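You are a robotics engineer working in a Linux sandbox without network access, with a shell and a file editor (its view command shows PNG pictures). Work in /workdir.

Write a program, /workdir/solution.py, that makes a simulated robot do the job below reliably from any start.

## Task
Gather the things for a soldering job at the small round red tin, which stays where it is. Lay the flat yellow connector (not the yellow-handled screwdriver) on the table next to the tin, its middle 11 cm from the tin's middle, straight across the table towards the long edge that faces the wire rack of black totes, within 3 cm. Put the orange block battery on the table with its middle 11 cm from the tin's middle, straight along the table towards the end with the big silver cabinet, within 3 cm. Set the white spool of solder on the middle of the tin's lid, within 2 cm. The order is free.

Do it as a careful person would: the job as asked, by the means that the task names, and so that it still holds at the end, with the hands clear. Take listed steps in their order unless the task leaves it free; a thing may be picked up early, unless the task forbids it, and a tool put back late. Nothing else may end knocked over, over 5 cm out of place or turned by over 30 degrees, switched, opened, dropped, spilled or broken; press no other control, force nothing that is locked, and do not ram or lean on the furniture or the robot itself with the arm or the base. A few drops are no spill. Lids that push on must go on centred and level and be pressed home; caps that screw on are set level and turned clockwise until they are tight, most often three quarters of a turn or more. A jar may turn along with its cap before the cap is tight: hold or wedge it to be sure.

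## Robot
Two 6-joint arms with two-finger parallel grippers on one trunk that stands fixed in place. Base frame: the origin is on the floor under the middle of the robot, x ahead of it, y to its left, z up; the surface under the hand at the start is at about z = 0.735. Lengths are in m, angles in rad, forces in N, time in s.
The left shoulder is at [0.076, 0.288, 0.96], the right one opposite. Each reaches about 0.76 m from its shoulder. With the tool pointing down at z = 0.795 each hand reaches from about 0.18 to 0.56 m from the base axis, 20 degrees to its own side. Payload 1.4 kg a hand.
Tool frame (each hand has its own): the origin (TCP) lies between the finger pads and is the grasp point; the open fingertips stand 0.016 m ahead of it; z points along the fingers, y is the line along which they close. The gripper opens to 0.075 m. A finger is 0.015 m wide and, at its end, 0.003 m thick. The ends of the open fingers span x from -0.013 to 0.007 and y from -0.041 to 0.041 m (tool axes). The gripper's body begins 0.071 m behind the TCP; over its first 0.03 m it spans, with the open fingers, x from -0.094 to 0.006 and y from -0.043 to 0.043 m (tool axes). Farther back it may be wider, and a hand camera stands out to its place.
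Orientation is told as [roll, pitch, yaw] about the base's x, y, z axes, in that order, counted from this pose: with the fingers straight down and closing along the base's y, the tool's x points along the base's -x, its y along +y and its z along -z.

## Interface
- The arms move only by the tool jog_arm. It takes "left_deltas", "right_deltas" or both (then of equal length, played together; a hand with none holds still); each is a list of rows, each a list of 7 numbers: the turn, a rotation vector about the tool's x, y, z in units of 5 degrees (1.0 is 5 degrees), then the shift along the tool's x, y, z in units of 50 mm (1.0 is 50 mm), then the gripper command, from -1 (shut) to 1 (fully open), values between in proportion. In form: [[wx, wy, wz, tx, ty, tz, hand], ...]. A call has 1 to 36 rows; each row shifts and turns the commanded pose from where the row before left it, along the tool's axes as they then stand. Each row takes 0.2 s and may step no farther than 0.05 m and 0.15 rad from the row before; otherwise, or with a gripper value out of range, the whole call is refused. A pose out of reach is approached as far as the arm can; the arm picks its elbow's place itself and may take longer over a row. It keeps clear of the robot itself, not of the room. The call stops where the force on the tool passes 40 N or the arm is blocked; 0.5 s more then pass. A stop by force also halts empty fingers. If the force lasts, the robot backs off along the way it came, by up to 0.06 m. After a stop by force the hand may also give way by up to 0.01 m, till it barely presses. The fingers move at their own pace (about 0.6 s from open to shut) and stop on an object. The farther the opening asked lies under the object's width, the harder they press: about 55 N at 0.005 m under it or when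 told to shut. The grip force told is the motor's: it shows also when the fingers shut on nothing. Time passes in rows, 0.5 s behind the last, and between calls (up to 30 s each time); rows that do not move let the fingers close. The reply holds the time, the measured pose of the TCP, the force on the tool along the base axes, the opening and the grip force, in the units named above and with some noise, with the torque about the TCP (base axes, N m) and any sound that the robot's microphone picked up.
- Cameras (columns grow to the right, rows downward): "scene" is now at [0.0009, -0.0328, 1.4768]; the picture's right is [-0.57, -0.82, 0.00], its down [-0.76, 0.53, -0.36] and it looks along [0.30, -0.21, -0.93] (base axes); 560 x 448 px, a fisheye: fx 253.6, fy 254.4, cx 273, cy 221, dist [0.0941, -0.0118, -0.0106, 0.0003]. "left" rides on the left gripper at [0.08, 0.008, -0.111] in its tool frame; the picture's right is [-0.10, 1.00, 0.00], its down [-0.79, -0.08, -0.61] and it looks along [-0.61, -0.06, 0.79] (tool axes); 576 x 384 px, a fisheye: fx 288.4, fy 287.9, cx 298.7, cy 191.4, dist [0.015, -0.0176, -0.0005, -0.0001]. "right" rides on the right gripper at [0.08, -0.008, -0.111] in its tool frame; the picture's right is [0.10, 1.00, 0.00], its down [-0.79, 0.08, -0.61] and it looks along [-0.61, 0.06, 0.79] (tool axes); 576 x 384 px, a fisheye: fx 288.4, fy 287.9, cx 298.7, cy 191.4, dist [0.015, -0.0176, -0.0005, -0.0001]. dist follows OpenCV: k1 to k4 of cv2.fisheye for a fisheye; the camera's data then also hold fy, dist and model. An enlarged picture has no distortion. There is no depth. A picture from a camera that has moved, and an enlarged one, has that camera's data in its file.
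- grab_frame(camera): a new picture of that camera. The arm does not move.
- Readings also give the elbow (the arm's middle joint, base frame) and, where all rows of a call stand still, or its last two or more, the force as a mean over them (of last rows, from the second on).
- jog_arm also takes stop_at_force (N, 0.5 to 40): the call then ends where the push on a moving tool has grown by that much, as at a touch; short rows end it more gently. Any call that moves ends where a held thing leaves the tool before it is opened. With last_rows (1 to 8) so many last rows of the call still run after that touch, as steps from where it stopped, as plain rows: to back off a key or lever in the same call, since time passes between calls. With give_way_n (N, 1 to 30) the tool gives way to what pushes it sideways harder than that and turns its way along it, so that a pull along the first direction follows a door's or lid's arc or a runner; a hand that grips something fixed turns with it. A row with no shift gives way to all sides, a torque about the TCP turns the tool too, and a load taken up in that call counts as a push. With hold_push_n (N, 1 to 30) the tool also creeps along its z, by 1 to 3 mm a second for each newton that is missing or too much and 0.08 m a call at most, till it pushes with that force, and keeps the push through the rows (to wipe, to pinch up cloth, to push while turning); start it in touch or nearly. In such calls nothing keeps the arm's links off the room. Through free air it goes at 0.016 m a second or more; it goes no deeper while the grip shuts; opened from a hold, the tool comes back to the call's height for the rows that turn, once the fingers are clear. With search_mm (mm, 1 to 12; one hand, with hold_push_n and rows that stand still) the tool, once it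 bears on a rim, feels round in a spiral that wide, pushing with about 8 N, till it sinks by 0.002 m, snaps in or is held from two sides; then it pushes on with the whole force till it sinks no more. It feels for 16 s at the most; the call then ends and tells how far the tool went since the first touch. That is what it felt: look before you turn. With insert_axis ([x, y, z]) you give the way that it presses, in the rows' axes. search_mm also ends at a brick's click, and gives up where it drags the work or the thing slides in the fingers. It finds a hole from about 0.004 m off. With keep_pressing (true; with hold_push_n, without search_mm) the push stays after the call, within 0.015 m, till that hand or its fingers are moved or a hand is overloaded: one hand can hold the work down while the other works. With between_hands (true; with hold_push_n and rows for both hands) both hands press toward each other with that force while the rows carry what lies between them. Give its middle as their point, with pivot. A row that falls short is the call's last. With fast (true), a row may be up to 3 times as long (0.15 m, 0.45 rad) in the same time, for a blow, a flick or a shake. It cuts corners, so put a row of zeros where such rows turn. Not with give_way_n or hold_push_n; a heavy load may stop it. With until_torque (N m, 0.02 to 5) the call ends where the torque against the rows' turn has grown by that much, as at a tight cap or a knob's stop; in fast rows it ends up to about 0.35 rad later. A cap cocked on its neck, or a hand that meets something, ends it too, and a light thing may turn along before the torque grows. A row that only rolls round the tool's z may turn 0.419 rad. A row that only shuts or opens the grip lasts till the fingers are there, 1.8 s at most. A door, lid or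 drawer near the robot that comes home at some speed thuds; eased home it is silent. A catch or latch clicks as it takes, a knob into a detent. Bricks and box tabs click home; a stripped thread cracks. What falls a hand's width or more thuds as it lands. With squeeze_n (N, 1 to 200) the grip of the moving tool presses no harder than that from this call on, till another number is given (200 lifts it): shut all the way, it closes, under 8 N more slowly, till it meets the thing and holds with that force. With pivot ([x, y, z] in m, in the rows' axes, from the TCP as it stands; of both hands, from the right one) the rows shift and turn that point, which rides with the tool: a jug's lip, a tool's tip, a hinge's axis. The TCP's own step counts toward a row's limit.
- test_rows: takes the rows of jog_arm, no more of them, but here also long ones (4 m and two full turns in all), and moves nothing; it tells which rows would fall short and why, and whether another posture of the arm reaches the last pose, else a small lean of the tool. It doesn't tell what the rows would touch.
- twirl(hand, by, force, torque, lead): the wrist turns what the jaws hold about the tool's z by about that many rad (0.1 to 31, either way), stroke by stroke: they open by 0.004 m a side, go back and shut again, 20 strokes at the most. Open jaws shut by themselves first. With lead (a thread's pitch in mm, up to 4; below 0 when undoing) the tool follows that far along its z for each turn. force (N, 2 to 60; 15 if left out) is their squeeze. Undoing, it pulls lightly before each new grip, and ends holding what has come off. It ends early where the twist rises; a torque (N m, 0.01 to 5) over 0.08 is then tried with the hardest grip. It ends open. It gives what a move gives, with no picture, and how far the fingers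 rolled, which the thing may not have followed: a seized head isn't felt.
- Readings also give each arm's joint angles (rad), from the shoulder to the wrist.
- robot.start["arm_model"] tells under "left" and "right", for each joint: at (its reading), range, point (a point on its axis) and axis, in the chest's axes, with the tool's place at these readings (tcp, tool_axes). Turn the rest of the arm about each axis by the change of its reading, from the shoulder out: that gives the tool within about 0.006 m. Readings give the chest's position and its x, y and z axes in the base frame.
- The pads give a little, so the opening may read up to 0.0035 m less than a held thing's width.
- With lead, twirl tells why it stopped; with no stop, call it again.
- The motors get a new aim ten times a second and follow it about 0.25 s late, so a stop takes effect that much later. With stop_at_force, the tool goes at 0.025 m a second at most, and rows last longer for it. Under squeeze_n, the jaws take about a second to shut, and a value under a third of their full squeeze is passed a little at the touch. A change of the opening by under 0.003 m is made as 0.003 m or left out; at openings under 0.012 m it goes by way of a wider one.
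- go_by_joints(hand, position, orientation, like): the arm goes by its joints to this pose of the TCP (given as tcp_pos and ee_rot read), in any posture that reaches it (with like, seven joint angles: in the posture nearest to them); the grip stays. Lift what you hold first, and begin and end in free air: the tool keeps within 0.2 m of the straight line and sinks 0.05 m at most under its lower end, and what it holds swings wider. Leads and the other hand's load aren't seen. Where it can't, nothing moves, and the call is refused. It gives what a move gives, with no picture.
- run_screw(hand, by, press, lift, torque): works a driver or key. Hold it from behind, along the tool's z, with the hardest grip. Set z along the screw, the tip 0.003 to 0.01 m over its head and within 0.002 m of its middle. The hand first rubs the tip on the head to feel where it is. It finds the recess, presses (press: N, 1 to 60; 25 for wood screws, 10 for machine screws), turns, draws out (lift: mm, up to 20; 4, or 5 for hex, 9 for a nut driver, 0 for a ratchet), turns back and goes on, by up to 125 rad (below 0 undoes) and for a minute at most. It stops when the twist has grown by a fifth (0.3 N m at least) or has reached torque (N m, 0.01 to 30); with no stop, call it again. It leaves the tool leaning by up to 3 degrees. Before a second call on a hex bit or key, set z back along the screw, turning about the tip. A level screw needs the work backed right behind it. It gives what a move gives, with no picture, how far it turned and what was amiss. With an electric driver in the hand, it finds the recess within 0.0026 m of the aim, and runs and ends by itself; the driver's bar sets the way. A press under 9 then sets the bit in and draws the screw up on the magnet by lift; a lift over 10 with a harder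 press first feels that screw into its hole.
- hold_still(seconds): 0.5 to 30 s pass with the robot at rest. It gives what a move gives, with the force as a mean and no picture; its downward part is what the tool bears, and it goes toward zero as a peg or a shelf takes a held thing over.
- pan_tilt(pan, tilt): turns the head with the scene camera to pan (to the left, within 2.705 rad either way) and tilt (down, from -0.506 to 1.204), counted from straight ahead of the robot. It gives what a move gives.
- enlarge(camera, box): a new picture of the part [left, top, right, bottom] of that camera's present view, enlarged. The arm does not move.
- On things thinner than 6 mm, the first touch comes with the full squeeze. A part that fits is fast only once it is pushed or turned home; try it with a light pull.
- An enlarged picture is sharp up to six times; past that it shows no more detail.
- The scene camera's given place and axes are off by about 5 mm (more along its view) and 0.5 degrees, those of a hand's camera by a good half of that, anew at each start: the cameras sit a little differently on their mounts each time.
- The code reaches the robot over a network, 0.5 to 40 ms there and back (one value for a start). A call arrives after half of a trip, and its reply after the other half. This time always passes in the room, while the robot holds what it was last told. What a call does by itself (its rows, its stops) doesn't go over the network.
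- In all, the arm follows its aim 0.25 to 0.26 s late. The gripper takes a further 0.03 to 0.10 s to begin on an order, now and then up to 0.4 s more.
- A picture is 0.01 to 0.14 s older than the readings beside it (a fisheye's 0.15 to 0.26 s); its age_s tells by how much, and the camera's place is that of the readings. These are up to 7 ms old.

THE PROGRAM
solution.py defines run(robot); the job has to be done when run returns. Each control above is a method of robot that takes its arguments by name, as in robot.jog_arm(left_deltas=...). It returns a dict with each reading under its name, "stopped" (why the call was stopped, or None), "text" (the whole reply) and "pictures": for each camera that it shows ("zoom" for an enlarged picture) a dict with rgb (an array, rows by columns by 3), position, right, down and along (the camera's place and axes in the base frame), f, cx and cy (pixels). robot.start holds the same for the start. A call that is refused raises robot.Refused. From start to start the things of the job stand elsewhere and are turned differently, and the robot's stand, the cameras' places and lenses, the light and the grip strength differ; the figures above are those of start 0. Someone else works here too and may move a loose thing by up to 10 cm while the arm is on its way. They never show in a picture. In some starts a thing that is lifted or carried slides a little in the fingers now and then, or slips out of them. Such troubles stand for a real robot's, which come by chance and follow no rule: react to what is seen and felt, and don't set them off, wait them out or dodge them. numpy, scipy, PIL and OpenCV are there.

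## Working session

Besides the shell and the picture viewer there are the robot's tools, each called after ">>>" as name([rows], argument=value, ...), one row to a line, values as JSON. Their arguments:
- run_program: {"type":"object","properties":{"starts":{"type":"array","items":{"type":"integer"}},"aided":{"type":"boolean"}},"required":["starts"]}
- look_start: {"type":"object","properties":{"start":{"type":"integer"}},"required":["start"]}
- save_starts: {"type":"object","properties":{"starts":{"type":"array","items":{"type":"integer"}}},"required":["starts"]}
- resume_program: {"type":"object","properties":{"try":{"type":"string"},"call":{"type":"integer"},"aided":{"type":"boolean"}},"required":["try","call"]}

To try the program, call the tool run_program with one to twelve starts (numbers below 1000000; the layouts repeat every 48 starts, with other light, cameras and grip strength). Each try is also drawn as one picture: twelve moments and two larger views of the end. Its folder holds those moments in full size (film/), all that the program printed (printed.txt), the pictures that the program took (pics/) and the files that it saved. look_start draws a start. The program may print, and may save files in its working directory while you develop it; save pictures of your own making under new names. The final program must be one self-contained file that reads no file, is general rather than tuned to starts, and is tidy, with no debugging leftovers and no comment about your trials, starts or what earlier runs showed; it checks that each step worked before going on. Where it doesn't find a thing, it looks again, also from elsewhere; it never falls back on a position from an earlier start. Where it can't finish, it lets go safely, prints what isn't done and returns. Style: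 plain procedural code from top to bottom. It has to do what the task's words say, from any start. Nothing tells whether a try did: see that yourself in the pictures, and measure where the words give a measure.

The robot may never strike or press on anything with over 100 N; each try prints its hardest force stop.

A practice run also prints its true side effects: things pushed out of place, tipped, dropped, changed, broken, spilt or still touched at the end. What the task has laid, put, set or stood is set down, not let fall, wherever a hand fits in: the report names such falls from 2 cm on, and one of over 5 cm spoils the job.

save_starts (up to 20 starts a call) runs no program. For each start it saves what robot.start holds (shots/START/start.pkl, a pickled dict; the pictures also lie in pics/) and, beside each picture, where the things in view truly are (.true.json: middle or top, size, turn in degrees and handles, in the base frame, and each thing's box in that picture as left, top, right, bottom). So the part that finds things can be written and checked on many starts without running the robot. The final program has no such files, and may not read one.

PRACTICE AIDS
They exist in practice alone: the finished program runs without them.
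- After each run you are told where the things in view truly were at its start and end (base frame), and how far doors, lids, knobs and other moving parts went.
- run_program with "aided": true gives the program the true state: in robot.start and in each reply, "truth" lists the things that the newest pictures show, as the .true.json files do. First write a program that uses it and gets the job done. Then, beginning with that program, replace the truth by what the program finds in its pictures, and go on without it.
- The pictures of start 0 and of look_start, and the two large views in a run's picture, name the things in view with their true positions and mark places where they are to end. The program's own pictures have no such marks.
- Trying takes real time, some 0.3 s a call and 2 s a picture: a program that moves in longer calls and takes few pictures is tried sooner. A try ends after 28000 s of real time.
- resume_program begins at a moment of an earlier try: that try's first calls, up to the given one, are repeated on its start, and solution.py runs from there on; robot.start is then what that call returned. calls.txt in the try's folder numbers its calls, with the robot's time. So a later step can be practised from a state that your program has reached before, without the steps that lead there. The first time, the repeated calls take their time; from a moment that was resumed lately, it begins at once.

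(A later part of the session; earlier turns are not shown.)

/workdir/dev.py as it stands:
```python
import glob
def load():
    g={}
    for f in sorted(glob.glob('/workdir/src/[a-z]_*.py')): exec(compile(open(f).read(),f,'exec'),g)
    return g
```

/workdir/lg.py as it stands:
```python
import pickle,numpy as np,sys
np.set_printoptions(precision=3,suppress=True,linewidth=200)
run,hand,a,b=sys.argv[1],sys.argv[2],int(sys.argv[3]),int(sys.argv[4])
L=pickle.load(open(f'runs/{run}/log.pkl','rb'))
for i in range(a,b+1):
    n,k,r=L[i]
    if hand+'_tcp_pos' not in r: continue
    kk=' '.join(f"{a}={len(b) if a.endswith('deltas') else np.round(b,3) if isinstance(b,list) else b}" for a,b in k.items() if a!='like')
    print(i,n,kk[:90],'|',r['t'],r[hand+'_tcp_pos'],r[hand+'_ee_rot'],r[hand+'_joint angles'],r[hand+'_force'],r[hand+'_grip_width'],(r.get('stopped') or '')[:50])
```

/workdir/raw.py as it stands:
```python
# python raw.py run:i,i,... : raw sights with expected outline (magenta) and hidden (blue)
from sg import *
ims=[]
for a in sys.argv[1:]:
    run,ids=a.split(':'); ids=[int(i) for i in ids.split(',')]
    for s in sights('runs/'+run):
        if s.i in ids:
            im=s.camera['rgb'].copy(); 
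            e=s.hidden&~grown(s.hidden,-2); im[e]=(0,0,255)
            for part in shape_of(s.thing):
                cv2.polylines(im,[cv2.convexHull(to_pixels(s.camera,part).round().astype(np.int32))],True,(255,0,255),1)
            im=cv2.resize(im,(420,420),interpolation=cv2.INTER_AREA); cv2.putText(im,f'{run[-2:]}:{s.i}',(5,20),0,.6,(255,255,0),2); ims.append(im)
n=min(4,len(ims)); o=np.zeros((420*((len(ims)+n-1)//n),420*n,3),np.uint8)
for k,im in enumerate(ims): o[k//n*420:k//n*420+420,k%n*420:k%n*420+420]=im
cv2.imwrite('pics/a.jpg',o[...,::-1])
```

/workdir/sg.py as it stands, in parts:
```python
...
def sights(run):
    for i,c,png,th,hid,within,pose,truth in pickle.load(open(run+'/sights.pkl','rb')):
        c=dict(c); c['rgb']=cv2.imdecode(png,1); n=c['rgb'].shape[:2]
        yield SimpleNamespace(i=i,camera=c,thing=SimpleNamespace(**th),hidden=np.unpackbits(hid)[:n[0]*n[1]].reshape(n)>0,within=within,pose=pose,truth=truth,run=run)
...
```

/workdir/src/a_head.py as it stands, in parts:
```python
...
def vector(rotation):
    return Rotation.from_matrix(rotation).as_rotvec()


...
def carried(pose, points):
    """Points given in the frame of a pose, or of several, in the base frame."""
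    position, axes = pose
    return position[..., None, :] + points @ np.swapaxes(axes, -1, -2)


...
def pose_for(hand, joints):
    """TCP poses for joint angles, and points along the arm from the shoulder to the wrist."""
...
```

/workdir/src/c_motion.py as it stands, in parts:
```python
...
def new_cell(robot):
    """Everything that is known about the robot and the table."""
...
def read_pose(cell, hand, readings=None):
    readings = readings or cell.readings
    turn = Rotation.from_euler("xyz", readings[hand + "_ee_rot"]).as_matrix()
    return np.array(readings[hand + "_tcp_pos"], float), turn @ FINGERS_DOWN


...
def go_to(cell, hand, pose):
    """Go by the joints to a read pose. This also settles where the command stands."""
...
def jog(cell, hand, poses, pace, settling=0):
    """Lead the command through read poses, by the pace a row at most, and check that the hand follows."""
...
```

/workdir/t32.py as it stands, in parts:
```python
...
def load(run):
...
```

```bash
cd /workdir && python lg.py 038_start150 right 113 132 | cut -c1-250; python - <<'E'
import pickle,numpy as np
np.set_printoptions(precision=3,suppress=True,linewidth=200)
L=pickle.load(open('/workdir/runs/038_start150/log.pkl','rb'))
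for i in (127,129):
    print(L[i][0],np.array(L[i][1]['right_deltas'])); print(L[i][2]['text'][:900])
E
```

```text
114 jog_arm right_deltas=1 | 174.3 [0.6141, -0.0795, 0.87] [0.141, -0.552, -0.049] [0.377, 1.066, 0.0, 0.714, 0.803, 1.658, 0.361] [-0.4, -0.6, 1.0] 0.057 
115 jog_arm right_deltas=24 | 179.7 [0.6638, -0.0695, 0.7832] [0.15, -0.705, -0.065] [0.379, 1.279, 0.0, 0.7, 0.456, 1.71, 0.337] [-2.9, -0.3, 1.0] 0.057 
116 hold_still seconds=0.5 | 180.7 [0.6638, -0.0696, 0.7832] [0.15, -0.703, -0.065] [0.379, 1.279, 0.0, 0.7, 0.456, 1.71, 0.337] [-2.5, -0.6, 1.4] 0.057 
118 jog_arm right_deltas=11 | 183.8 [0.6896, -0.0672, 0.7552] [0.15, -0.798, -0.03] [0.37, 1.415, 0.0, 0.585, 0.344, 1.709, 0.278] [3.3, 2.0, 0.7] 0.057 
119 jog_arm right_deltas=10 | 186.3 [0.703, -0.0653, 0.7187] [0.18, -0.845, -0.04] [0.363, 1.576, 0.0, 0.433, 0.281, 1.695, 0.267] [10.7, 4.7, -4.0] 0.057 
120 jog_arm right_deltas=5 | 187.8 [0.7121, -0.0616, 0.7403] [0.206, -0.883, -0.061] [0.365, 1.569, 0.0, 0.387, 0.291, 1.696, 0.267] [8.5, 2.9, -1.5] 0.057 
121 jog_arm right_deltas=5 | 189.4 [0.7077, -0.0633, 0.7437] [0.197, -0.869, -0.056] [0.365, 1.508, 0.0, 0.489, 0.265, 1.696, 0.269] [-12.9, -4.0, 2.8] 0.057 
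122 jog_arm right_deltas=6 | 191.1 [0.7136, -0.0606, 0.7378] [0.218, -0.894, -0.071] [0.365, 1.576, 0.0, 0.391, 0.269, 1.696, 0.271] [7.8, 2.6, -1.4] 0.057 
123 jog_arm right_deltas=5 | 192.6 [0.7037, -0.0645, 0.7388] [0.176, -0.843, -0.037] [0.365, 1.532, 0.0, 0.44, 0.318, 1.696, 0.265] [-11.2, -3.1, 2.8] 0.057 
124 jog_arm right_deltas=5 | 194.1 [0.708, -0.0628, 0.7351] [0.188, -0.86, -0.048] [0.365, 1.576, 0.0, 0.377, 0.321, 1.696, 0.267] [2.9, 0.4, 0.1] 0.057 
125 hold_still seconds=0.5 | 195.1 [0.7123, -0.0605, 0.734] [0.206, -0.883, -0.059] [0.365, 1.606, 0.0, 0.337, 0.304, 1.696, 0.267] [5.6, 2.0, -1.8] 0.057 
127 jog_arm right_deltas=7 | 197.1 [0.7211, -0.0573, 0.782] [0.253, -0.937, -0.103] [0.367, 1.464, 0.0, 0.478, 0.244, 1.7, 0.272] [-12.3, -4.5, 6.3] 0.057 
128 go_by_joints hand=right position=[ 0.721 -0.057  0.782] orientation=[ 0.253 -0.937 -0.103] | 197.9 [0.7219, -0.0563, 0.7831] [0.263, -0.944, -0.11] [0.367, 1.452, 0.0, 0.504, 0.222, 1.698, 0.274] [1.9, 0.6, -0.9] 0.057 
129 jog_arm right_deltas=8 | 200.5 [0.7032, -0.0649, 0.84] [0.232, -0.909, -0.087] [0.365, 1.223, 0.0, 0.712, 0.283, 1.698, 0.274] [-9.2, -4.1, -1.4] 0.057 stopped in row 8 (right hand): the arm was blocked
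130 go_by_joints hand=right position=[ 0.703 -0.065  0.84 ] orientation=[ 0.232 -0.909 -0.087] | 201.2 [0.7015, -0.0667, 0.8392] [0.231, -0.905, -0.086] [0.363, 1.21, 0.0, 0.738, 0.274, 1.698, 0.272] [-2.4, -0.9, -0.9] 0.057 
131 jog_arm right_deltas=12 | 204.2 [0.5602, -0.1214, 1.1114] [0.223, -0.899, -0.075] [0.36, 0.44, 0.0, 0.993, 0.796, 1.691, 0.267] [0.7, -1.0, -1.6] 0.0751 
132 jog_arm right_deltas=27 | 210.1 [0.5245, -0.2974, 1.3895] [-3.121, -1.257, 3.122] [0.007, -0.044, 0.0, 1.299, 0.003, 1.576, -0.009] [0.9, 0.7, 0.1] 0.0751 
jog_arm [[ 0.017  0.046 -0.003 -0.007 -0.004 -0.035  0.52 ]
 [ 0.019  0.053 -0.003 -0.007 -0.005 -0.04   0.52 ]
 [ 0.022  0.061 -0.004 -0.008 -0.006 -0.046  0.52 ]
 [ 0.025  0.07  -0.005 -0.009 -0.007 -0.054  0.52 ]
 [ 0.     0.     0.     0.     0.     0.     0.52 ]
 [ 0.     0.     0.     0.     0.     0.     0.52 ]
 [ 0.     0.     0.     0.     0.     0.     0.52 ]]
t: 197.1
left_tcp_pos: [0.5233, 0.3, 1.3906]
left_ee_rot: [3.135, -1.257, -3.134]
left_force: [0.1, -0.1, 0.7]
left_mean force: [0.34, -0.15, -0.06]
left_ft_torque: [0.0, 0.02, 0.03]
left_grip_width: 0.0751
left_grasp_force: 0.0
left_joint angles: [0.0, -0.047, 0.0, 1.297, 0.007, 1.569, -0.002]
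left_elbow: [0.068, 0.3001, 1.2239]
right_tcp_pos: [0.7211, -0.0573, 0.782]
right_ee_rot: [0.253, -0.937, -0.103]
right_force: [-12.3, -4.5, 6.3]
right_mean force: [-7.67, -2.93, 5.3]
right_ft_torque: [-0.07, -0.07, -0.07]
right_grip_width: 0.057
right_grasp_force: 0.0
right_joint angles: [0.367, 1.464, 0.0, 0.478, 0.244, 1.7, 0.272]
right_elbow: [0.324, -0.1991, 0.9881]
right joints allow a turn about the tool's z of: [1.745, -2.269]
chest position: [-0.0003, 0.0002, 0.9599]
chest axes: [[1.0, 0.0, 0.0002], [0.0, 1.0, 0.0], [-0.0002, 0.0, 1.0]]
head pan, tilt: [0.36, 0.85]
jog_arm [[ 0.     0.     0.    -0.156  0.027 -0.122  0.52 ]
 [ 0.    -0.     0.    -0.156  0.027 -0.122  0.52 ]
 [-0.     0.    -0.    -0.143  0.021 -0.142  0.52 ]
 [-0.     0.    -0.    -0.143  0.021 -0.142  0.52 ]
 [ 0.     0.     0.    -0.139  0.019 -0.149  0.52 ]
 [ 0.    -0.     0.    -0.139  0.019 -0.149  0.52 ]
 [ 0.     0.     0.    -0.136  0.017 -0.157  0.52 ]
 [ 0.     0.     0.    -0.133  0.017 -0.154  0.52 ]]
t: 200.5
left_tcp_pos: [0.5234, 0.3001, 1.3906]
left_ee_rot: [3.135, -1.257, -3.134]
left_force: [-0.9, 0.3, 0.2]
left_ft_torque: [0.02, -0.01, 0.03]
left_grip_width: 0.0751
left_grasp_force: 0.1
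left_joint angles: [0.0, -0.047, 0.0, 1.297, 0.007, 1.569, -0.002]
left_elbow: [0.068, 0.3001, 1.2239]
right_tcp_pos: [0.7032, -0.0649, 0.84]
right_ee_rot: [0.232, -0.909, -0.087]
right_force: [-9.2, -4.1, -1.4]
right_ft_torque: [0.04, -0.03, -0.01]
right_grip_width: 0.057
right_grasp_force: 0.0
right_joint angles: [0.365, 1.223, 0.0, 0.712, 0.283, 1.698, 0.274]
right_elbow: [0.3111, -0.2041, 1.05]
right joints allow a turn about the tool's z of: [1.745, -2.269]
chest position: [-0.0002, 0.0002, 0.9599]
chest axes: [[1.0, 0.0, 0.0], [0.0, 1.0, 0.0], [0.0, 0.0, 1.0]]
head pan, tilt: [0.36, 0.85]
stops so far: 1
stopped in row 8 (right hand): the arm was blocked; the commanded pose is now the meas
```

```bash
cd /workdir && cat build.py; cat > x_sing.py <<'E'
def run(robot):
    np.set_printoptions(precision=3, suppress=True, linewidth=200)
    cell = new_cell(robot); hand = 'right'
    go_to(cell, hand, read_pose(cell, hand))
    def J(q4):
        q2 = 1.66 - 0.49 * q4
        return np.array([0.365, q2, 0, q4, 2.26 - q2 - q4, 1.7, 0.27])
    def tell(tag, q):
        r = cell.readings
        d = (np.array(r[hand + '_joint angles']) - q)[[1, 3, 4]]
        print(tag, r['t'], d, ((read_pose(cell, hand)[0] - pose_for(hand, q)[0]) * 1000).round(1), r['stopped'] or '')
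    for mode in ('jog', 'joints'):
        for q4 in (0.7, 0.55, 0.45, 0.4, 0.34, 0.45, 0.55):
            q = J(q4)
            try:
                if mode == 'jog':
                    jog(cell, hand, [pose_for(hand, q)[:2]], 0.005)
                else:
                    go_to(cell, hand, pose_for(hand, q)[:2])
            except Setback as s:
                print('setback', s)
            tell(f'{mode} {q4}', q)
            for _ in range(3):
                cell.readings = robot.hold_still(seconds=0.5)
                tell('    ', q)
E
python build.py dev x_sing.py; grep -n "^ *11[3-9]\|^ *12[0]" runs/038_start150/calls.txt | cut -c1-100
```

```text
import glob,sys,re
mode=sys.argv[1] if len(sys.argv)>1 else 'dev'
src=''.join(open(f).read() for f in sorted(glob.glob('/workdir/src/[a-y]_*.py')))
if mode=='final':
    src=''.join(l for l in src.splitlines(True) if not l.rstrip().endswith('#dev'))
else:
    for f in sys.argv[2:]: src+='\n\n'+open(f).read()
    src+=open('/workdir/src/z_dev.py').read()
compile(src,'solution.py','exec')
open('/workdir/solution.py','w').write(src); print(len(src.splitlines()),'lines')
1730 lines
113:113 172.1 s enlarge
114:114 174.3 s jog_arm
115:115 179.7 s jog_arm
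116:116 180.7 s hold_still
117:117 180.7 s enlarge
118:118 183.8 s jog_arm
119:119 186.3 s jog_arm
120:120 187.8 s jog_arm
```

>>> resume_program(try="038_start150", call=114)

```text
start 150: the program ran to its end; ended at 237 s after 57 calls; force stops 0; side effects: none; picture: runs/039_start150/film.png
truly, at the start (base frame, m): thermocouple connector middle [0.713, -0.055, 0.746], turned -104.0 degrees; work table top [0.59, -0.2, 0.735], turned -90.0 degrees; block battery middle [0.372, 0.074, 0.759], turned 117.0 degrees; solder spool middle [0.214, -0.178, 0.75], turned 102.0 degrees; flux tin lid middle [0.41, -0.1, 0.788], turned -90.0 degrees; flux tin middle [0.41, -0.1, 0.763], turned -90.0 degrees; motor connector middle [0.525, -0.314, 0.745], turned -90.0 degrees; rubber grommet middle [0.379, 0.275, 0.738], turned -90.0 degrees; splice connector middle [0.325, 0.32, 0.74], turned -70.0 degrees; data plug middle [0.526, 0.235, 0.739], turned -90.0 degrees; power adapter middle [0.606, 0.052, 0.749], turned 60.0 degrees; usb cable middle [0.461, 0.325, 0.737]; stepper motor middle [0.63, -0.055, 0.764], turned -80.0 degrees; screwdriver middle [0.639, -0.403, 0.747], turned -160.0 degrees; usb plug middle [0.658, 0.11, 0.738], turned -80.0 degrees; laptop lid middle [0.408, 0.467, 0.871], turned to 107.0 degrees (shut 0.0, open 135.0)
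truly, at the end (base frame, m): thermocouple connector middle [0.713, -0.055, 0.746], turned -104.0 degrees; work table top [0.59, -0.2, 0.735], turned -90.0 degrees; block battery middle [0.413, -0.21, 0.759], turned 120.0 degrees; solder spool middle [0.214, -0.178, 0.75], turned 102.0 degrees; flux tin lid middle [0.41, -0.1, 0.788], turned -90.0 degrees; stepper motor middle [0.63, -0.055, 0.764], turned -80.0 degrees; power adapter middle [0.606, 0.052, 0.749], turned 60.0 degrees; usb plug middle [0.658, 0.11, 0.738], turned -80.0 degrees; flux tin middle [0.41, -0.1, 0.763], turned -90.0 degrees; motor connector middle [0.525, -0.314, 0.745], turned -90.0 degrees; screwdriver middle [0.639, -0.403, 0.747], turned -160.0 degrees; data plug middle [0.526, 0.235, 0.739], turned -90.0 degrees; blower rotor middle [0.225, 0.442, 1.144], turned to 0.0 degrees (shut 0.0, open 360.0)
truly, parts that move: laptop lid turns from 0 (shut) to 135 (open) degrees: 107 at the start, 107 to 107 on the way, 107 at the end; blower rotor turns from 0 (shut) to 360 (open) degrees: 0 at the start, 0 to 0 on the way, 0 at the end; carton lid turns from 0 (shut) to 150 (open) degrees: -0 at the start, -0 to -0 on the way, -0 at the end
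 [ -7.5  -0.3 -19.2] 
     192.2 [ 0.01   0.03  -0.005] [ -7.5  -0.4 -19.1] 
     193.2 [ 0.01   0.03  -0.005] [ -7.5  -0.4 -19. ] 
jog 0.4 194.2 [0.023 0.028 0.014] [-12.7  -2.6 -29.1] 
     195.2 [-0.01   0.029 -0.017] [-1.7  1.6 -2.8] 
     196.2 [-0.01   0.031 -0.017] [-1.8  1.5 -2.9] 
     197.2 [-0.01   0.031 -0.017] [-1.8  1.5 -2.9] 
jog 0.34 198.3 [0.025 0.011 0.011] [ -9.1  -1.5 -23.4] 
     199.3 [ 0.015  0.011 -0.005] [ -4.4   0.4 -13.5] 
     200.4 [ 0.015  0.02  -0.005] [ -5.8  -0.2 -16.9] 
     201.4 [ 0.015  0.02  -0.005] [ -5.8  -0.2 -16.9] 
jog 0.45 202.9 [-0.046  0.046 -0.047] [ 5.8  3.9 19.8] 
     203.9 [-0.036  0.047 -0.03 ] [0.9 2.4 9.1] 
     204.9 [-0.036  0.039 -0.03 ] [ 2.7  2.8 12.6] 
     205.9 [-0.036  0.039 -0.03 ] [ 2.7  2.8 12.7] 
jog 0.55 207.4 [-0.037  0.045 -0.045] [ 4.1  3.  13.9] 
     208.4 [-0.025  0.036 -0.022] [-0.2  1.4  5.6] 
     209.4 [-0.025  0.036 -0.022] [-0.2  1.4  5.7] 
     210.4 [-0.025  0.036 -0.022] [-0.1  1.4  5.7] 
joints 0.7 211.2 [-0.01   0.031 -0.034] [ 0.2  1.8 -0.5] 
     212.3 [-0.031  0.035 -0.027] [0.7 2.  9.4] 
     213.3 [-0.029  0.026 -0.027] [ 2.6  2.8 12.8] 
     214.3 [-0.029  0.026 -0.027] [ 2.7  2.8 12.8] 
joints 0.55 215.1 [0.003 0.007 0.011] [-3.9  0.2 -5.6] 
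     216.1 [ 0.025 -0.005  0.007] [ -4.7  -0.2 -16.1] 
     217.1 [0.025 0.003 0.007] [ -6.7  -1.  -19.2] 
     218.1 [0.025 0.003 0.007] [ -6.7  -1.  -19.2] 
joints 0.45 218.9 [0.024 0.004 0.016] [ -7.7  -1.4 -18.9] 
     219.9 [ 0.02   0.002 -0.   ] [ -4.    0.1 -13.9] 
     220.9 [ 0.018  0.011 -0.   ] [ -5.6  -0.8 -16.8] 
     221.9 [ 0.018  0.011 -0.   ] [ -5.6  -0.8 -16.7] 
joints 0.4 222.7 [0.027 0.015 0.011] [ -9.7  -2.  -25.2] 
     223.7 [ 0.016  0.017 -0.003] [ -5.9  -0.5 -17.5] 
     224.7 [ 0.016  0.019 -0.003] [ -5.9  -0.5 -17.4] 
     225.7 [ 0.016  0.019 -0.005] [ -5.9  -0.6 -17.4] 
joints 0.34 226.4 [0.029 0.018 0.013] [-11.1  -2.3 -28.3] 
     227.5 [ 0.01  0.02 -0.01] [ -3.9  -0.2 -12.9] 
     228.5 [ 0.01   0.027 -0.01 ] [ -5.1  -0.7 -15.1] 
     229.5 [ 0.01   0.027 -0.01 ] [ -5.1  -0.7 -15. ] 
joints 0.45 230.3 [-0.024  0.04  -0.035] [1.5 2.  5.1] 
     231.3 [-0.04   0.046 -0.045] [ 4.9  3.4 15.7] 
     232.3 [-0.034  0.047 -0.03 ] [1.2 1.8 9. ] 
     233.3 [-0.034  0.039 -0.03 ] [ 2.8  2.5 12.6] 
joints 0.55 234.1 [-0.03   0.033 -0.038] [ 4.7  2.9 13.6] 
     235.1 [-0.027  0.036 -0.024] [1.1 1.8 8.3] 
     236.1 [-0.027  0.029 -0.024] [ 2.4  2.1 10.9] 
     237.1 [-0.027  0.029 -0.024] [ 2.4  2.1 11. ]
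```

```bash
cd /workdir && head -12 runs/039_start150/printed.txt; awk '/^\[4[7-9]\]|^\[5[0-9]\]|^\[6[0-3]\]|^\[7[0-9]\]|^\[8[0-7]\]/' runs/038_start150/notes.txt | grep "ease\|down" | cut -c1-130
```

```text
jog 0.7 180.7 [-0.022  0.016 -0.002] [-0.9  2.6  8. ] 
     181.7 [-0.02   0.017 -0.002] [-1.1  2.4  6.9] 
     182.7 [-0.02   0.017 -0.002] [-1.   2.3  6.9] 
     183.7 [-0.02   0.017 -0.002] [-1.   2.3  6.8] 
jog 0.55 185.6 [-0.015  0.022 -0.007] [-1.9  2.2  2.5] 
     186.6 [-0.015  0.024 -0.007] [-2.   2.1  2.1] 
     187.6 [-0.016  0.024 -0.007] [-2.1  2.   2. ] 
     188.6 [-0.004  0.005  0.004] [-1.9  1.9 -0. ] 
jog 0.45 190.2 [ 0.012  0.019 -0.005] [ -5.6   0.3 -15. ] 
     191.2 [ 0.01   0.03  -0.005] [ -7.5  -0.3 -19.2] 
     192.2 [ 0.01   0.03  -0.005] [ -7.5  -0.4 -19.1] 
     193.2 [ 0.01   0.03  -0.005] [ -7.5  -0.4 -19. ] 
[52]    ease [-12.8 -10.1  68.7] [-1.7  2.4 -0.4] lead [ 0.1 -0.5 -2.4] [-2.5 -1.7 -0.7] 
[53]    ease [-0.6  1.7  4. ] [ 0.2 -0.2  0. ] lead [ 0.4 -2.4 -6.5] [-0.6 -0.3  1.1] 
[54]    ease [-1.   0.2 -1.2] [-0.  -0.1 -0. ] lead [ 1.4 -2.6 -5.3] [-3.  -1.9  0.8] 
[57]    ease [-5.4 -3.1 35.5] [-0.8  1.6  0.1] lead [ 1.3 -2.6 -5.3] [-3.  -1.9  0.6] 
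[58]    ease [0.  0.1 2.3] [ 0.1  0.4 -0.3] lead [ 1.  -3.1 -7.3] [0.4 0.2 1.4] 
[58]    ease [-5.3 -2.6 26.5] [-0.5  1.5 -0.3] lead [ 1.  -3.1 -7.3] [0.4 0.2 1.4] 
[59]    ease [ 0.9 -0.9  2.6] [ 0.1 -0.3  0.2] lead [-0.2 -2.5 -7.6] [-0.7 -1.2  2.1] 
[61]    ease [ 3.1 -2.3  3.8] [-0.   0.5  0.3] lead [-0.2 -2.5 -7.5] [-1.1 -1.1  1.6] 
[62]    ease [ 1.1 -2.4 -0.3] [-0.   0.3  0.4] lead [-1.3 -0.1 -4.7] [0.9 0.5 1. ] 
[71]    ease [  3.1 -11.9  50. ] [-2.2 -1.8 -1.1] lead [1.9 0.3 2.9] [ 3.6  1.8 -1.4] 
[72]    ease [ 4.1 -1.3  7.3] [-0.1 -1.3  0.1] lead [-1.8  1.7 -4.3] [-0.7 -0.2  1.3] 
[73]    ease [ 0.2 -0.4  0.6] [-0.2 -0.4  0.2] lead [-0.8  1.7 -2.8] [-1.4 -0.6  1.1] 
[73]    ease [ 0.2 -0.4 22.6] [-0.2 -0.4  0.2] lead [-0.8  1.7 -2.8] [-1.4 -0.6  1.1] 
[74]    ease [0.4 0.2 1.2] [-0.1 -0.3  0.2] lead [-1.4  1.5 -4. ] [ 0.1 -0.4  1.4] 
[75]    down [ 412.3 -209.5  784.6] lead [-1.7  1.4 -4.5] [ 1.1 -1.6  1.7]
[76]    down [ 411.2 -209.9  781.5] lead [-0.6  1.8 -3.4] [1.8 0.2 0.2]
[77]    down [ 411.7 -209.2  780.4] lead [-1.1  1.1 -4.3] [-0.5 -0.7  2. ]
[78]    down [ 412.4 -209.1  778. ] lead [-1.8  1.  -3.9] [-0.2 -0.3  2.3]
[79]    down [ 411.6 -209.1  776.4] lead [-1.   1.  -4.3] [-3.1 -0.9  0.9]
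[80]    down [ 412.3 -209.1  774.5] lead [-1.7  1.  -4.4] [1.2 0.  1. ]
[81]    down [ 412.  -209.1  772.1] lead [-1.4  1.  -4. ] [ 0.4 -0.8  1.2]
[82]    down [ 411.8 -209.   770.2] lead [-1.2  0.9 -4.1] [0.8 0.  2.4]
[83]    down [ 412.  -208.9  767.4] lead [-1.4  0.8 -3.3] [-1.6  0.1  1.4]
[84]    down [ 411.1 -209.2  766.3] lead [-0.5  1.1 -4.2] [-0.4  0.1  1.9]
[85]    down [ 411.2 -209.   765.8] lead [-0.6  0.9 -5.7] [-0.7 -0.3  3.2]
[86]    down [ 411.3 -209.   765.8] lead [-0.7  0.9 -7.7] [-1.2 -0.8  3.6]
```

```bash
cd /workdir && cat > t40.py <<'E'
import pickle,sys,numpy as np
exec(open('/workdir/src/a_head.py').read())
np.set_printoptions(precision=3,suppress=True,linewidth=200)
def jac(hand,q):
    p,R,_=pose_for(hand,q); J=np.zeros((6,7))
    for i in range(7):
        d=q.copy(); d[i]+=1e-5; p2,R2,_=pose_for(hand,d)
        J[:3,i]=(p2-p)/1e-5; J[3:,i]=vector(R2@R.T)/1e-5
    return J
if __name__=='__main__':
    run,hand=sys.argv[1:3]
    L=pickle.load(open(f'runs/{run}/log.pkl','rb'))
    for i,(n,k,r) in enumerate(L[int(sys.argv[3]):int(sys.argv[4])]):
        if hand+'_tcp_pos' not in r: continue
        q=np.array(r[hand+'_joint angles']); F=np.r_[r.get(hand+'_mean force',r[hand+'_force']),r[hand+'_ft_torque']]
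        tau=jac(hand,q).T@F
        print(i,n[:5],r['t'],q[[1,3,4]],'tau',tau[[1,3,4]].round(2),'F',F[:3].round(1),'fk',((pose_for(hand,q)[0]-r[hand+'_tcp_pos'])*1000).round(1))
E
python t40.py 039_start150 right 1 30
```

```text
0 go_by 175.1 [1.066 0.714 0.801] tau [-0.13  0.05  0.13] F [-0.7 -0.6  0.3] fk [-0.3 -0.4 -1. ]
1 jog_a 180.7 [1.295 0.716 0.241] tau [-0.75 -1.4  -1.16] F [ 6.5  3.5 -0.5] fk [ 0.4 -0.3  0.3]
2 hold_ 181.7 [1.297 0.717 0.241] tau [-0.25  0.16  0.29] F [-2.2 -0.5  1. ] fk [-0.2  0.3 -0.3]
3 hold_ 182.7 [1.297 0.717 0.241] tau [-0.35  0.24  0.43] F [-3.2 -0.8  1.4] fk [-0.1 -0.2 -0.3]
4 hold_ 183.7 [1.297 0.717 0.241] tau [-0.27  0.29  0.44] F [-3.  -1.   1.3] fk [-0.1 -0.2 -0.2]
5 jog_a 185.6 [1.375 0.572 0.312] tau [-1.2  -1.43 -1.15] F [5.5 2.4 0.3] fk [ 0.4 -0.3  0.1]
6 hold_ 186.6 [1.375 0.574 0.312] tau [-1.29 -1.5  -1.17] F [5.8 2.6 0.4] fk [ 0.1 -0.4 -0.3]
7 hold_ 187.6 [1.374 0.574 0.312] tau [-1.26 -1.47 -1.14] F [5.9 2.4 0.4] fk [ 0.3 -0.2  0.4]
8 hold_ 188.6 [1.386 0.555 0.323] tau [-0.9  -1.07 -0.84] F [4.5 2.1 0.3] fk [ 0.2 -0.1  0.4]
9 jog_a 190.2 [1.452 0.469 0.365] tau [ 0.14 -1.27 -1.86] F [12.6  4.6 -3.8] fk [-0.  -0.  -0.3]
10 hold_ 191.2 [1.45  0.48  0.365] tau [-0.19 -1.39 -1.79] F [11.5  4.7 -3.1] fk [-0.  -0.1  0.8]
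11 hold_ 192.2 [1.45  0.48  0.365] tau [ 0.03 -1.2  -1.66] F [10.9  4.6 -3.2] fk [-0.  -0.   0.7]
12 hold_ 193.2 [1.45  0.48  0.365] tau [-0.1  -1.29 -1.71] F [11.2  4.2 -3.1] fk [-0.  -0.   0.6]
13 jog_a 194.2 [1.487 0.428 0.41 ] tau [ 1.61 -0.24 -1.43] F [11.6  4.3 -6. ] fk [-0.   0.2  0.3]
14 hold_ 195.2 [1.454 0.429 0.379] tau [-0.53 -1.03 -1.16] F [ 6.5  3.  -1. ] fk [0.1 0.2 0.3]
15 hold_ 196.2 [1.454 0.431 0.379] tau [-0.84 -1.1  -1.07] F [ 5.6  2.2 -0.3] fk [-0.2  0.2 -0.5]
16 hold_ 197.2 [1.454 0.431 0.379] tau [-0.63 -0.96 -0.99] F [ 5.5  2.8 -0.6] fk [-0.2  0.2 -0.5]
17 jog_a 198.3 [1.518 0.351 0.438] tau [ 1.34  0.15 -0.76] F [ 7.1  3.3 -4.1] fk [0.1 0.5 0.7]
18 hold_ 199.3 [1.508 0.351 0.422] tau [ 0.87 -0.08 -0.8 ] F [ 6.6  2.9 -3.2] fk [ 0.1  0.4 -0.1]
19 hold_ 200.4 [1.508 0.36  0.422] tau [ 0.73 -0.15 -0.77] F [ 6.4  2.7 -2.9] fk [-0.2  0.3 -0.3]
20 hold_ 201.4 [1.508 0.36  0.422] tau [ 0.85 -0.07 -0.75] F [ 6.2  2.6 -3.1] fk [-0.2  0.3 -0.3]
21 jog_a 202.9 [1.393 0.496 0.323] tau [0.7  1.9  2.12] F [-13.4  -5.5   2. ] fk [-0.2  0.7  0.2]
22 hold_ 203.9 [1.403 0.497 0.34 ] tau [0.73 1.88 2.08] F [-13.  -5.   2.] fk [0.2 0.5 0.9]
23 hold_ 204.9 [1.403 0.489 0.34 ] tau [1.01 1.95 2.04] F [-12.4  -4.4   1.4] fk [-0.   0.7  0.7]
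24 hold_ 205.9 [1.403 0.489 0.34 ] tau [0.6  1.61 1.82] F [-11.5  -4.1   1.8] fk [-0.   0.7  0.6]
25 jog_a 207.4 [1.353 0.595 0.274] tau [2.01 2.85 2.38] F [-13.6  -4.5   0.1] fk [-0.5  0.9  0.1]
26 hold_ 208.4 [1.365 0.586 0.297] tau [1.34 2.39 2.21] F [-12.7  -4.7   1.2] fk [-0.   1.   0.3]
27 hold_ 209.4 [1.365 0.586 0.297] tau [0.97 1.93 1.84] F [-10.9  -3.8   1.3] fk [-0.   1.   0.2]
28 hold_ 210.4 [1.365 0.586 0.297] tau [0.89 1.87 1.81] F [-10.8  -3.8   1.4] fk [-0.1  1.   0.2]
```

```bash
cd /workdir && cat > x_sing.py <<'E'
import time
def run(robot):
    np.set_printoptions(precision=3, suppress=True, linewidth=200)
    cell = new_cell(robot); hand = 'right'
    go_to(cell, hand, read_pose(cell, hand))
    def J(q4, down=0):
        q2 = 1.60 - 0.49 * q4
        return np.array([0.365, q2 + down, 0, q4, 2.22 - q2 - q4, 1.7, 0.27])
    def err(q):
        return (read_pose(cell, hand)[0] - pose_for(hand, q)[0]) * 1000
    def go(q, pace=0.005):
        try:
            jog(cell, hand, [pose_for(hand, q)[:2]], pace)
        except Setback as s:
            print('setback', s)
    for q4 in (0.62, 0.5, 0.42, 0.34):
        go(J(q4)); zs = [err(J(q4))[2]]
        for _ in range(3):
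            cell.readings = robot.hold_still(seconds=0.5); zs.append(err(J(q4))[2])
        print('q4', q4, 'settle', np.round(zs, 1), (np.array(cell.readings[hand + '_joint angles']) - J(q4))[[1, 3, 4]])
        zs = []
        for k in range(1, 15):
            q = J(q4, 0.004 * k); go(q); zs.append(err(q)[2])
        print('   down', np.round(zs, 1), (np.array(cell.readings[hand + '_joint angles']) - q)[[1, 3, 4]])
        zs = []
        for k in range(12, -1, -2):
            q = J(q4, 0.004 * k); go(q); zs.append(err(q)[2])
        print('   up', np.round(zs, 1), (np.array(cell.readings[hand + '_joint angles']) - q)[[1, 3, 4]])
    go(J(0.5)); out = []
    for _ in range(16):
        out.append(robot.grab_frame(camera=hand)['pictures'][hand]['position'][2]); time.sleep(0.12)
    print(((np.array(out) - carried(pose_for(hand, J(0.5))[:2], np.array([[0.08, -0.008, -0.111]]))[0, 2]) * 1000).round(1))
    print(robot.hold_still(seconds=0.5)['t'] - cell.readings['t'])
E
python build.py dev x_sing.py
```

```text
1738 lines
```

>>> resume_program(try="038_start150", call=114)

```text
start 150: the program ran to its end; ended at 271 s after 120 calls; force stops 0; side effects: none; picture: runs/040_start150/film.png
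truly, at the start (base frame, m): thermocouple connector middle [0.713, -0.055, 0.746], turned -104.0 degrees; work table top [0.59, -0.2, 0.735], turned -90.0 degrees; block battery middle [0.372, 0.074, 0.759], turned 117.0 degrees; solder spool middle [0.214, -0.178, 0.75], turned 102.0 degrees; flux tin lid middle [0.41, -0.1, 0.788], turned -90.0 degrees; flux tin middle [0.41, -0.1, 0.763], turned -90.0 degrees; motor connector middle [0.525, -0.314, 0.745], turned -90.0 degrees; rubber grommet middle [0.379, 0.275, 0.738], turned -90.0 degrees; splice connector middle [0.325, 0.32, 0.74], turned -70.0 degrees; data plug middle [0.526, 0.235, 0.739], turned -90.0 degrees; power adapter middle [0.606, 0.052, 0.749], turned 60.0 degrees; usb cable middle [0.461, 0.325, 0.737]; stepper motor middle [0.63, -0.055, 0.764], turned -80.0 degrees; screwdriver middle [0.639, -0.403, 0.747], turned -160.0 degrees; usb plug middle [0.658, 0.11, 0.738], turned -80.0 degrees; laptop lid middle [0.408, 0.467, 0.871], turned to 107.0 degrees (shut 0.0, open 135.0)
truly, at the end (base frame, m): thermocouple connector middle [0.713, -0.055, 0.746], turned -104.0 degrees; work table top [0.59, -0.2, 0.735], turned -90.0 degrees; block battery middle [0.413, -0.21, 0.759], turned 120.0 degrees; solder spool middle [0.214, -0.178, 0.75], turned 102.0 degrees; flux tin lid middle [0.41, -0.1, 0.788], turned -90.0 degrees; stepper motor middle [0.63, -0.055, 0.764], turned -80.0 degrees; power adapter middle [0.606, 0.052, 0.749], turned 60.0 degrees; usb plug middle [0.658, 0.11, 0.738], turned -80.0 degrees; flux tin middle [0.41, -0.1, 0.763], turned -90.0 degrees; motor connector middle [0.525, -0.314, 0.745], turned -90.0 degrees; blower rotor middle [0.225, 0.442, 1.144],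 turned to 0.0 degrees (shut 0.0, open 360.0)
truly, parts that move: laptop lid turns from 0 (shut) to 135 (open) degrees: 107 at the start, 107 to 107 on the way, 107 at the end; blower rotor turns from 0 (shut) to 360 (open) degrees: 0 at the start, 0 to 0 on the way, 0 at the end
q4 0.62 settle [5.5 5.8 5.7 5.6] [-0.008 -0.007  0.015]
   down [ 8.9  9.6 11.1  8.9  8.8  7.1  1.4  1.4  4.1  4.6  6.3  1.2  1.2  4.2] [ 0.013 -0.042  0.029]
   up [-3.8 -4.  -4.1 -3.2 -9.9 -1.1 -1.7] [ 0.018 -0.03   0.015]
q4 0.5 settle [-21.5 -11.1 -14.6 -14.6] [ 0.045 -0.057  0.045]
   down [ -2.7   2.4   4.8   3.1 -11.6  -4.4  -0.2   3.5   4.6   3.7  -1.1   0.7  -5.    4.6] [-0.013  0.015 -0.012]
   up [  1.8  -4.7  -0.5  -8.4 -10.    7.4  -3.7] [ 0.006 -0.001  0.002]
q4 0.42 settle [-19.2 -21.3 -21.2 -21.1] [ 0.03  -0.003  0.015]
   down [-11.8   4.4   1.3  -5.4  -9.4   2.7   2.   11.6  -3.7   6.4  -0.6  -5.  -11.2   8.3] [ 0.013 -0.046  0.015]
setback stopped in row 2 (right hand): the arm was blocked; the commanded pose is now the measured one
   up [ -4.8  -3.5   5.1   1.7  -2.8 -10.8   2.8] [-0.003 -0.001  0.001]
q4 0.34 settle [ -9.7 -15.2 -15.1 -15.1] [0.01  0.02  0.002]
   down [-12.8  -9.   -0.6  -3.8  -4.6   3.7   6.1 -12.3  -4.7   0.3  -2.2   7.1  -2.8  -2. ] [ 0.005 -0.007  0.009]
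   up [ -7.9  -6.7   3.4  -2.4  23.6  21.2 -27. ] [ 0.045 -0.019  0.031]
[14.2 12.8 11.2  8.5  5.1  5.5  5.9  5.7  5.6  5.6  5.6  5.6  5.5  5.7  8.   8. ]
3.1999999999999886
```

```bash
cd /workdir && python - <<'E'
import sys; sys.argv=['x']
from sg import *
print([(s.i,s.thing.kind) for s in sights('runs/038_start150') if s.thing.kind=='connector'])
print([(s.i,s.thing.kind) for s in sights('runs/038_start191') if s.thing.kind=='connector'])
E
python raw.py 038_start150:114,118,127,179,221,261 038_start191:250,253,257,262; cat sg.py
```

```text
[(114, 'connector'), (114, 'connector'), (118, 'connector'), (118, 'connector'), (127, 'connector'), (155, 'connector'), (158, 'connector'), (162, 'connector'), (179, 'connector'), (206, 'connector'), (209, 'connector'), (213, 'connector'), (221, 'connector'), (248, 'connector'), (251, 'connector'), (255, 'connector'), (261, 'connector'), (261, 'connector'), (263, 'connector'), (263, 'connector'), (355, 'connector'), (358, 'connector'), (363, 'connector'), (373, 'connector'), (373, 'connector'), (375, 'connector'), (375, 'connector'), (403, 'connector'), (406, 'connector'), (411, 'connector'), (447, 'connector'), (450, 'connector'), (455, 'connector'), (467, 'connector'), (467, 'connector'), (499, 'connector'), (502, 'connector'), (507, 'connector'), (512, 'connector'), (512, 'connector'), (541, 'connector'), (544, 'connector'), (549, 'connector'), (581, 'connector'), (584, 'connector'), (592, 'connector'), (598, 'connector'), (598, 'connector')]
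[(165, 'connector'), (250, 'connector'), (253, 'connector'), (253, 'connector'), (257, 'connector'), (262, 'connector'), (262, 'connector')]
# offline look at hand-camera sights
import dev,pickle,glob,sys,os; from off import mont
G=dev.load(); globals().update({k:v for k,v in G.items() if k!='__builtins__'})
def sights(run):
    for i,c,png,th,hid,within,pose,truth in pickle.load(open(run+'/sights.pkl','rb')):
        c=dict(c); c['rgb']=cv2.imdecode(png,1); n=c['rgb'].shape[:2]
        yield SimpleNamespace(i=i,camera=c,thing=SimpleNamespace(**th),hidden=np.unpackbits(hid)[:n[0]*n[1]].reshape(n)>0,within=within,pose=pose,truth=truth,run=run)
def out():
    os.chdir('/workdir/pics'); save_fits(); os.chdir('/workdir')
def cands(s):
    th=s.thing
    return outlines(s.camera,th.kind,th.middle,s.within+.015,s.hidden)+(edge_outlines(s.camera,th,s.hidden) if th.kind in ('spool','battery') else [])
def fit(s,doubt=1.0):
    G['NOTES'].clear(); f=best_sight(cands(s),s.thing,s.pose[0],doubt); return f,G['NOTES'][-1]
```

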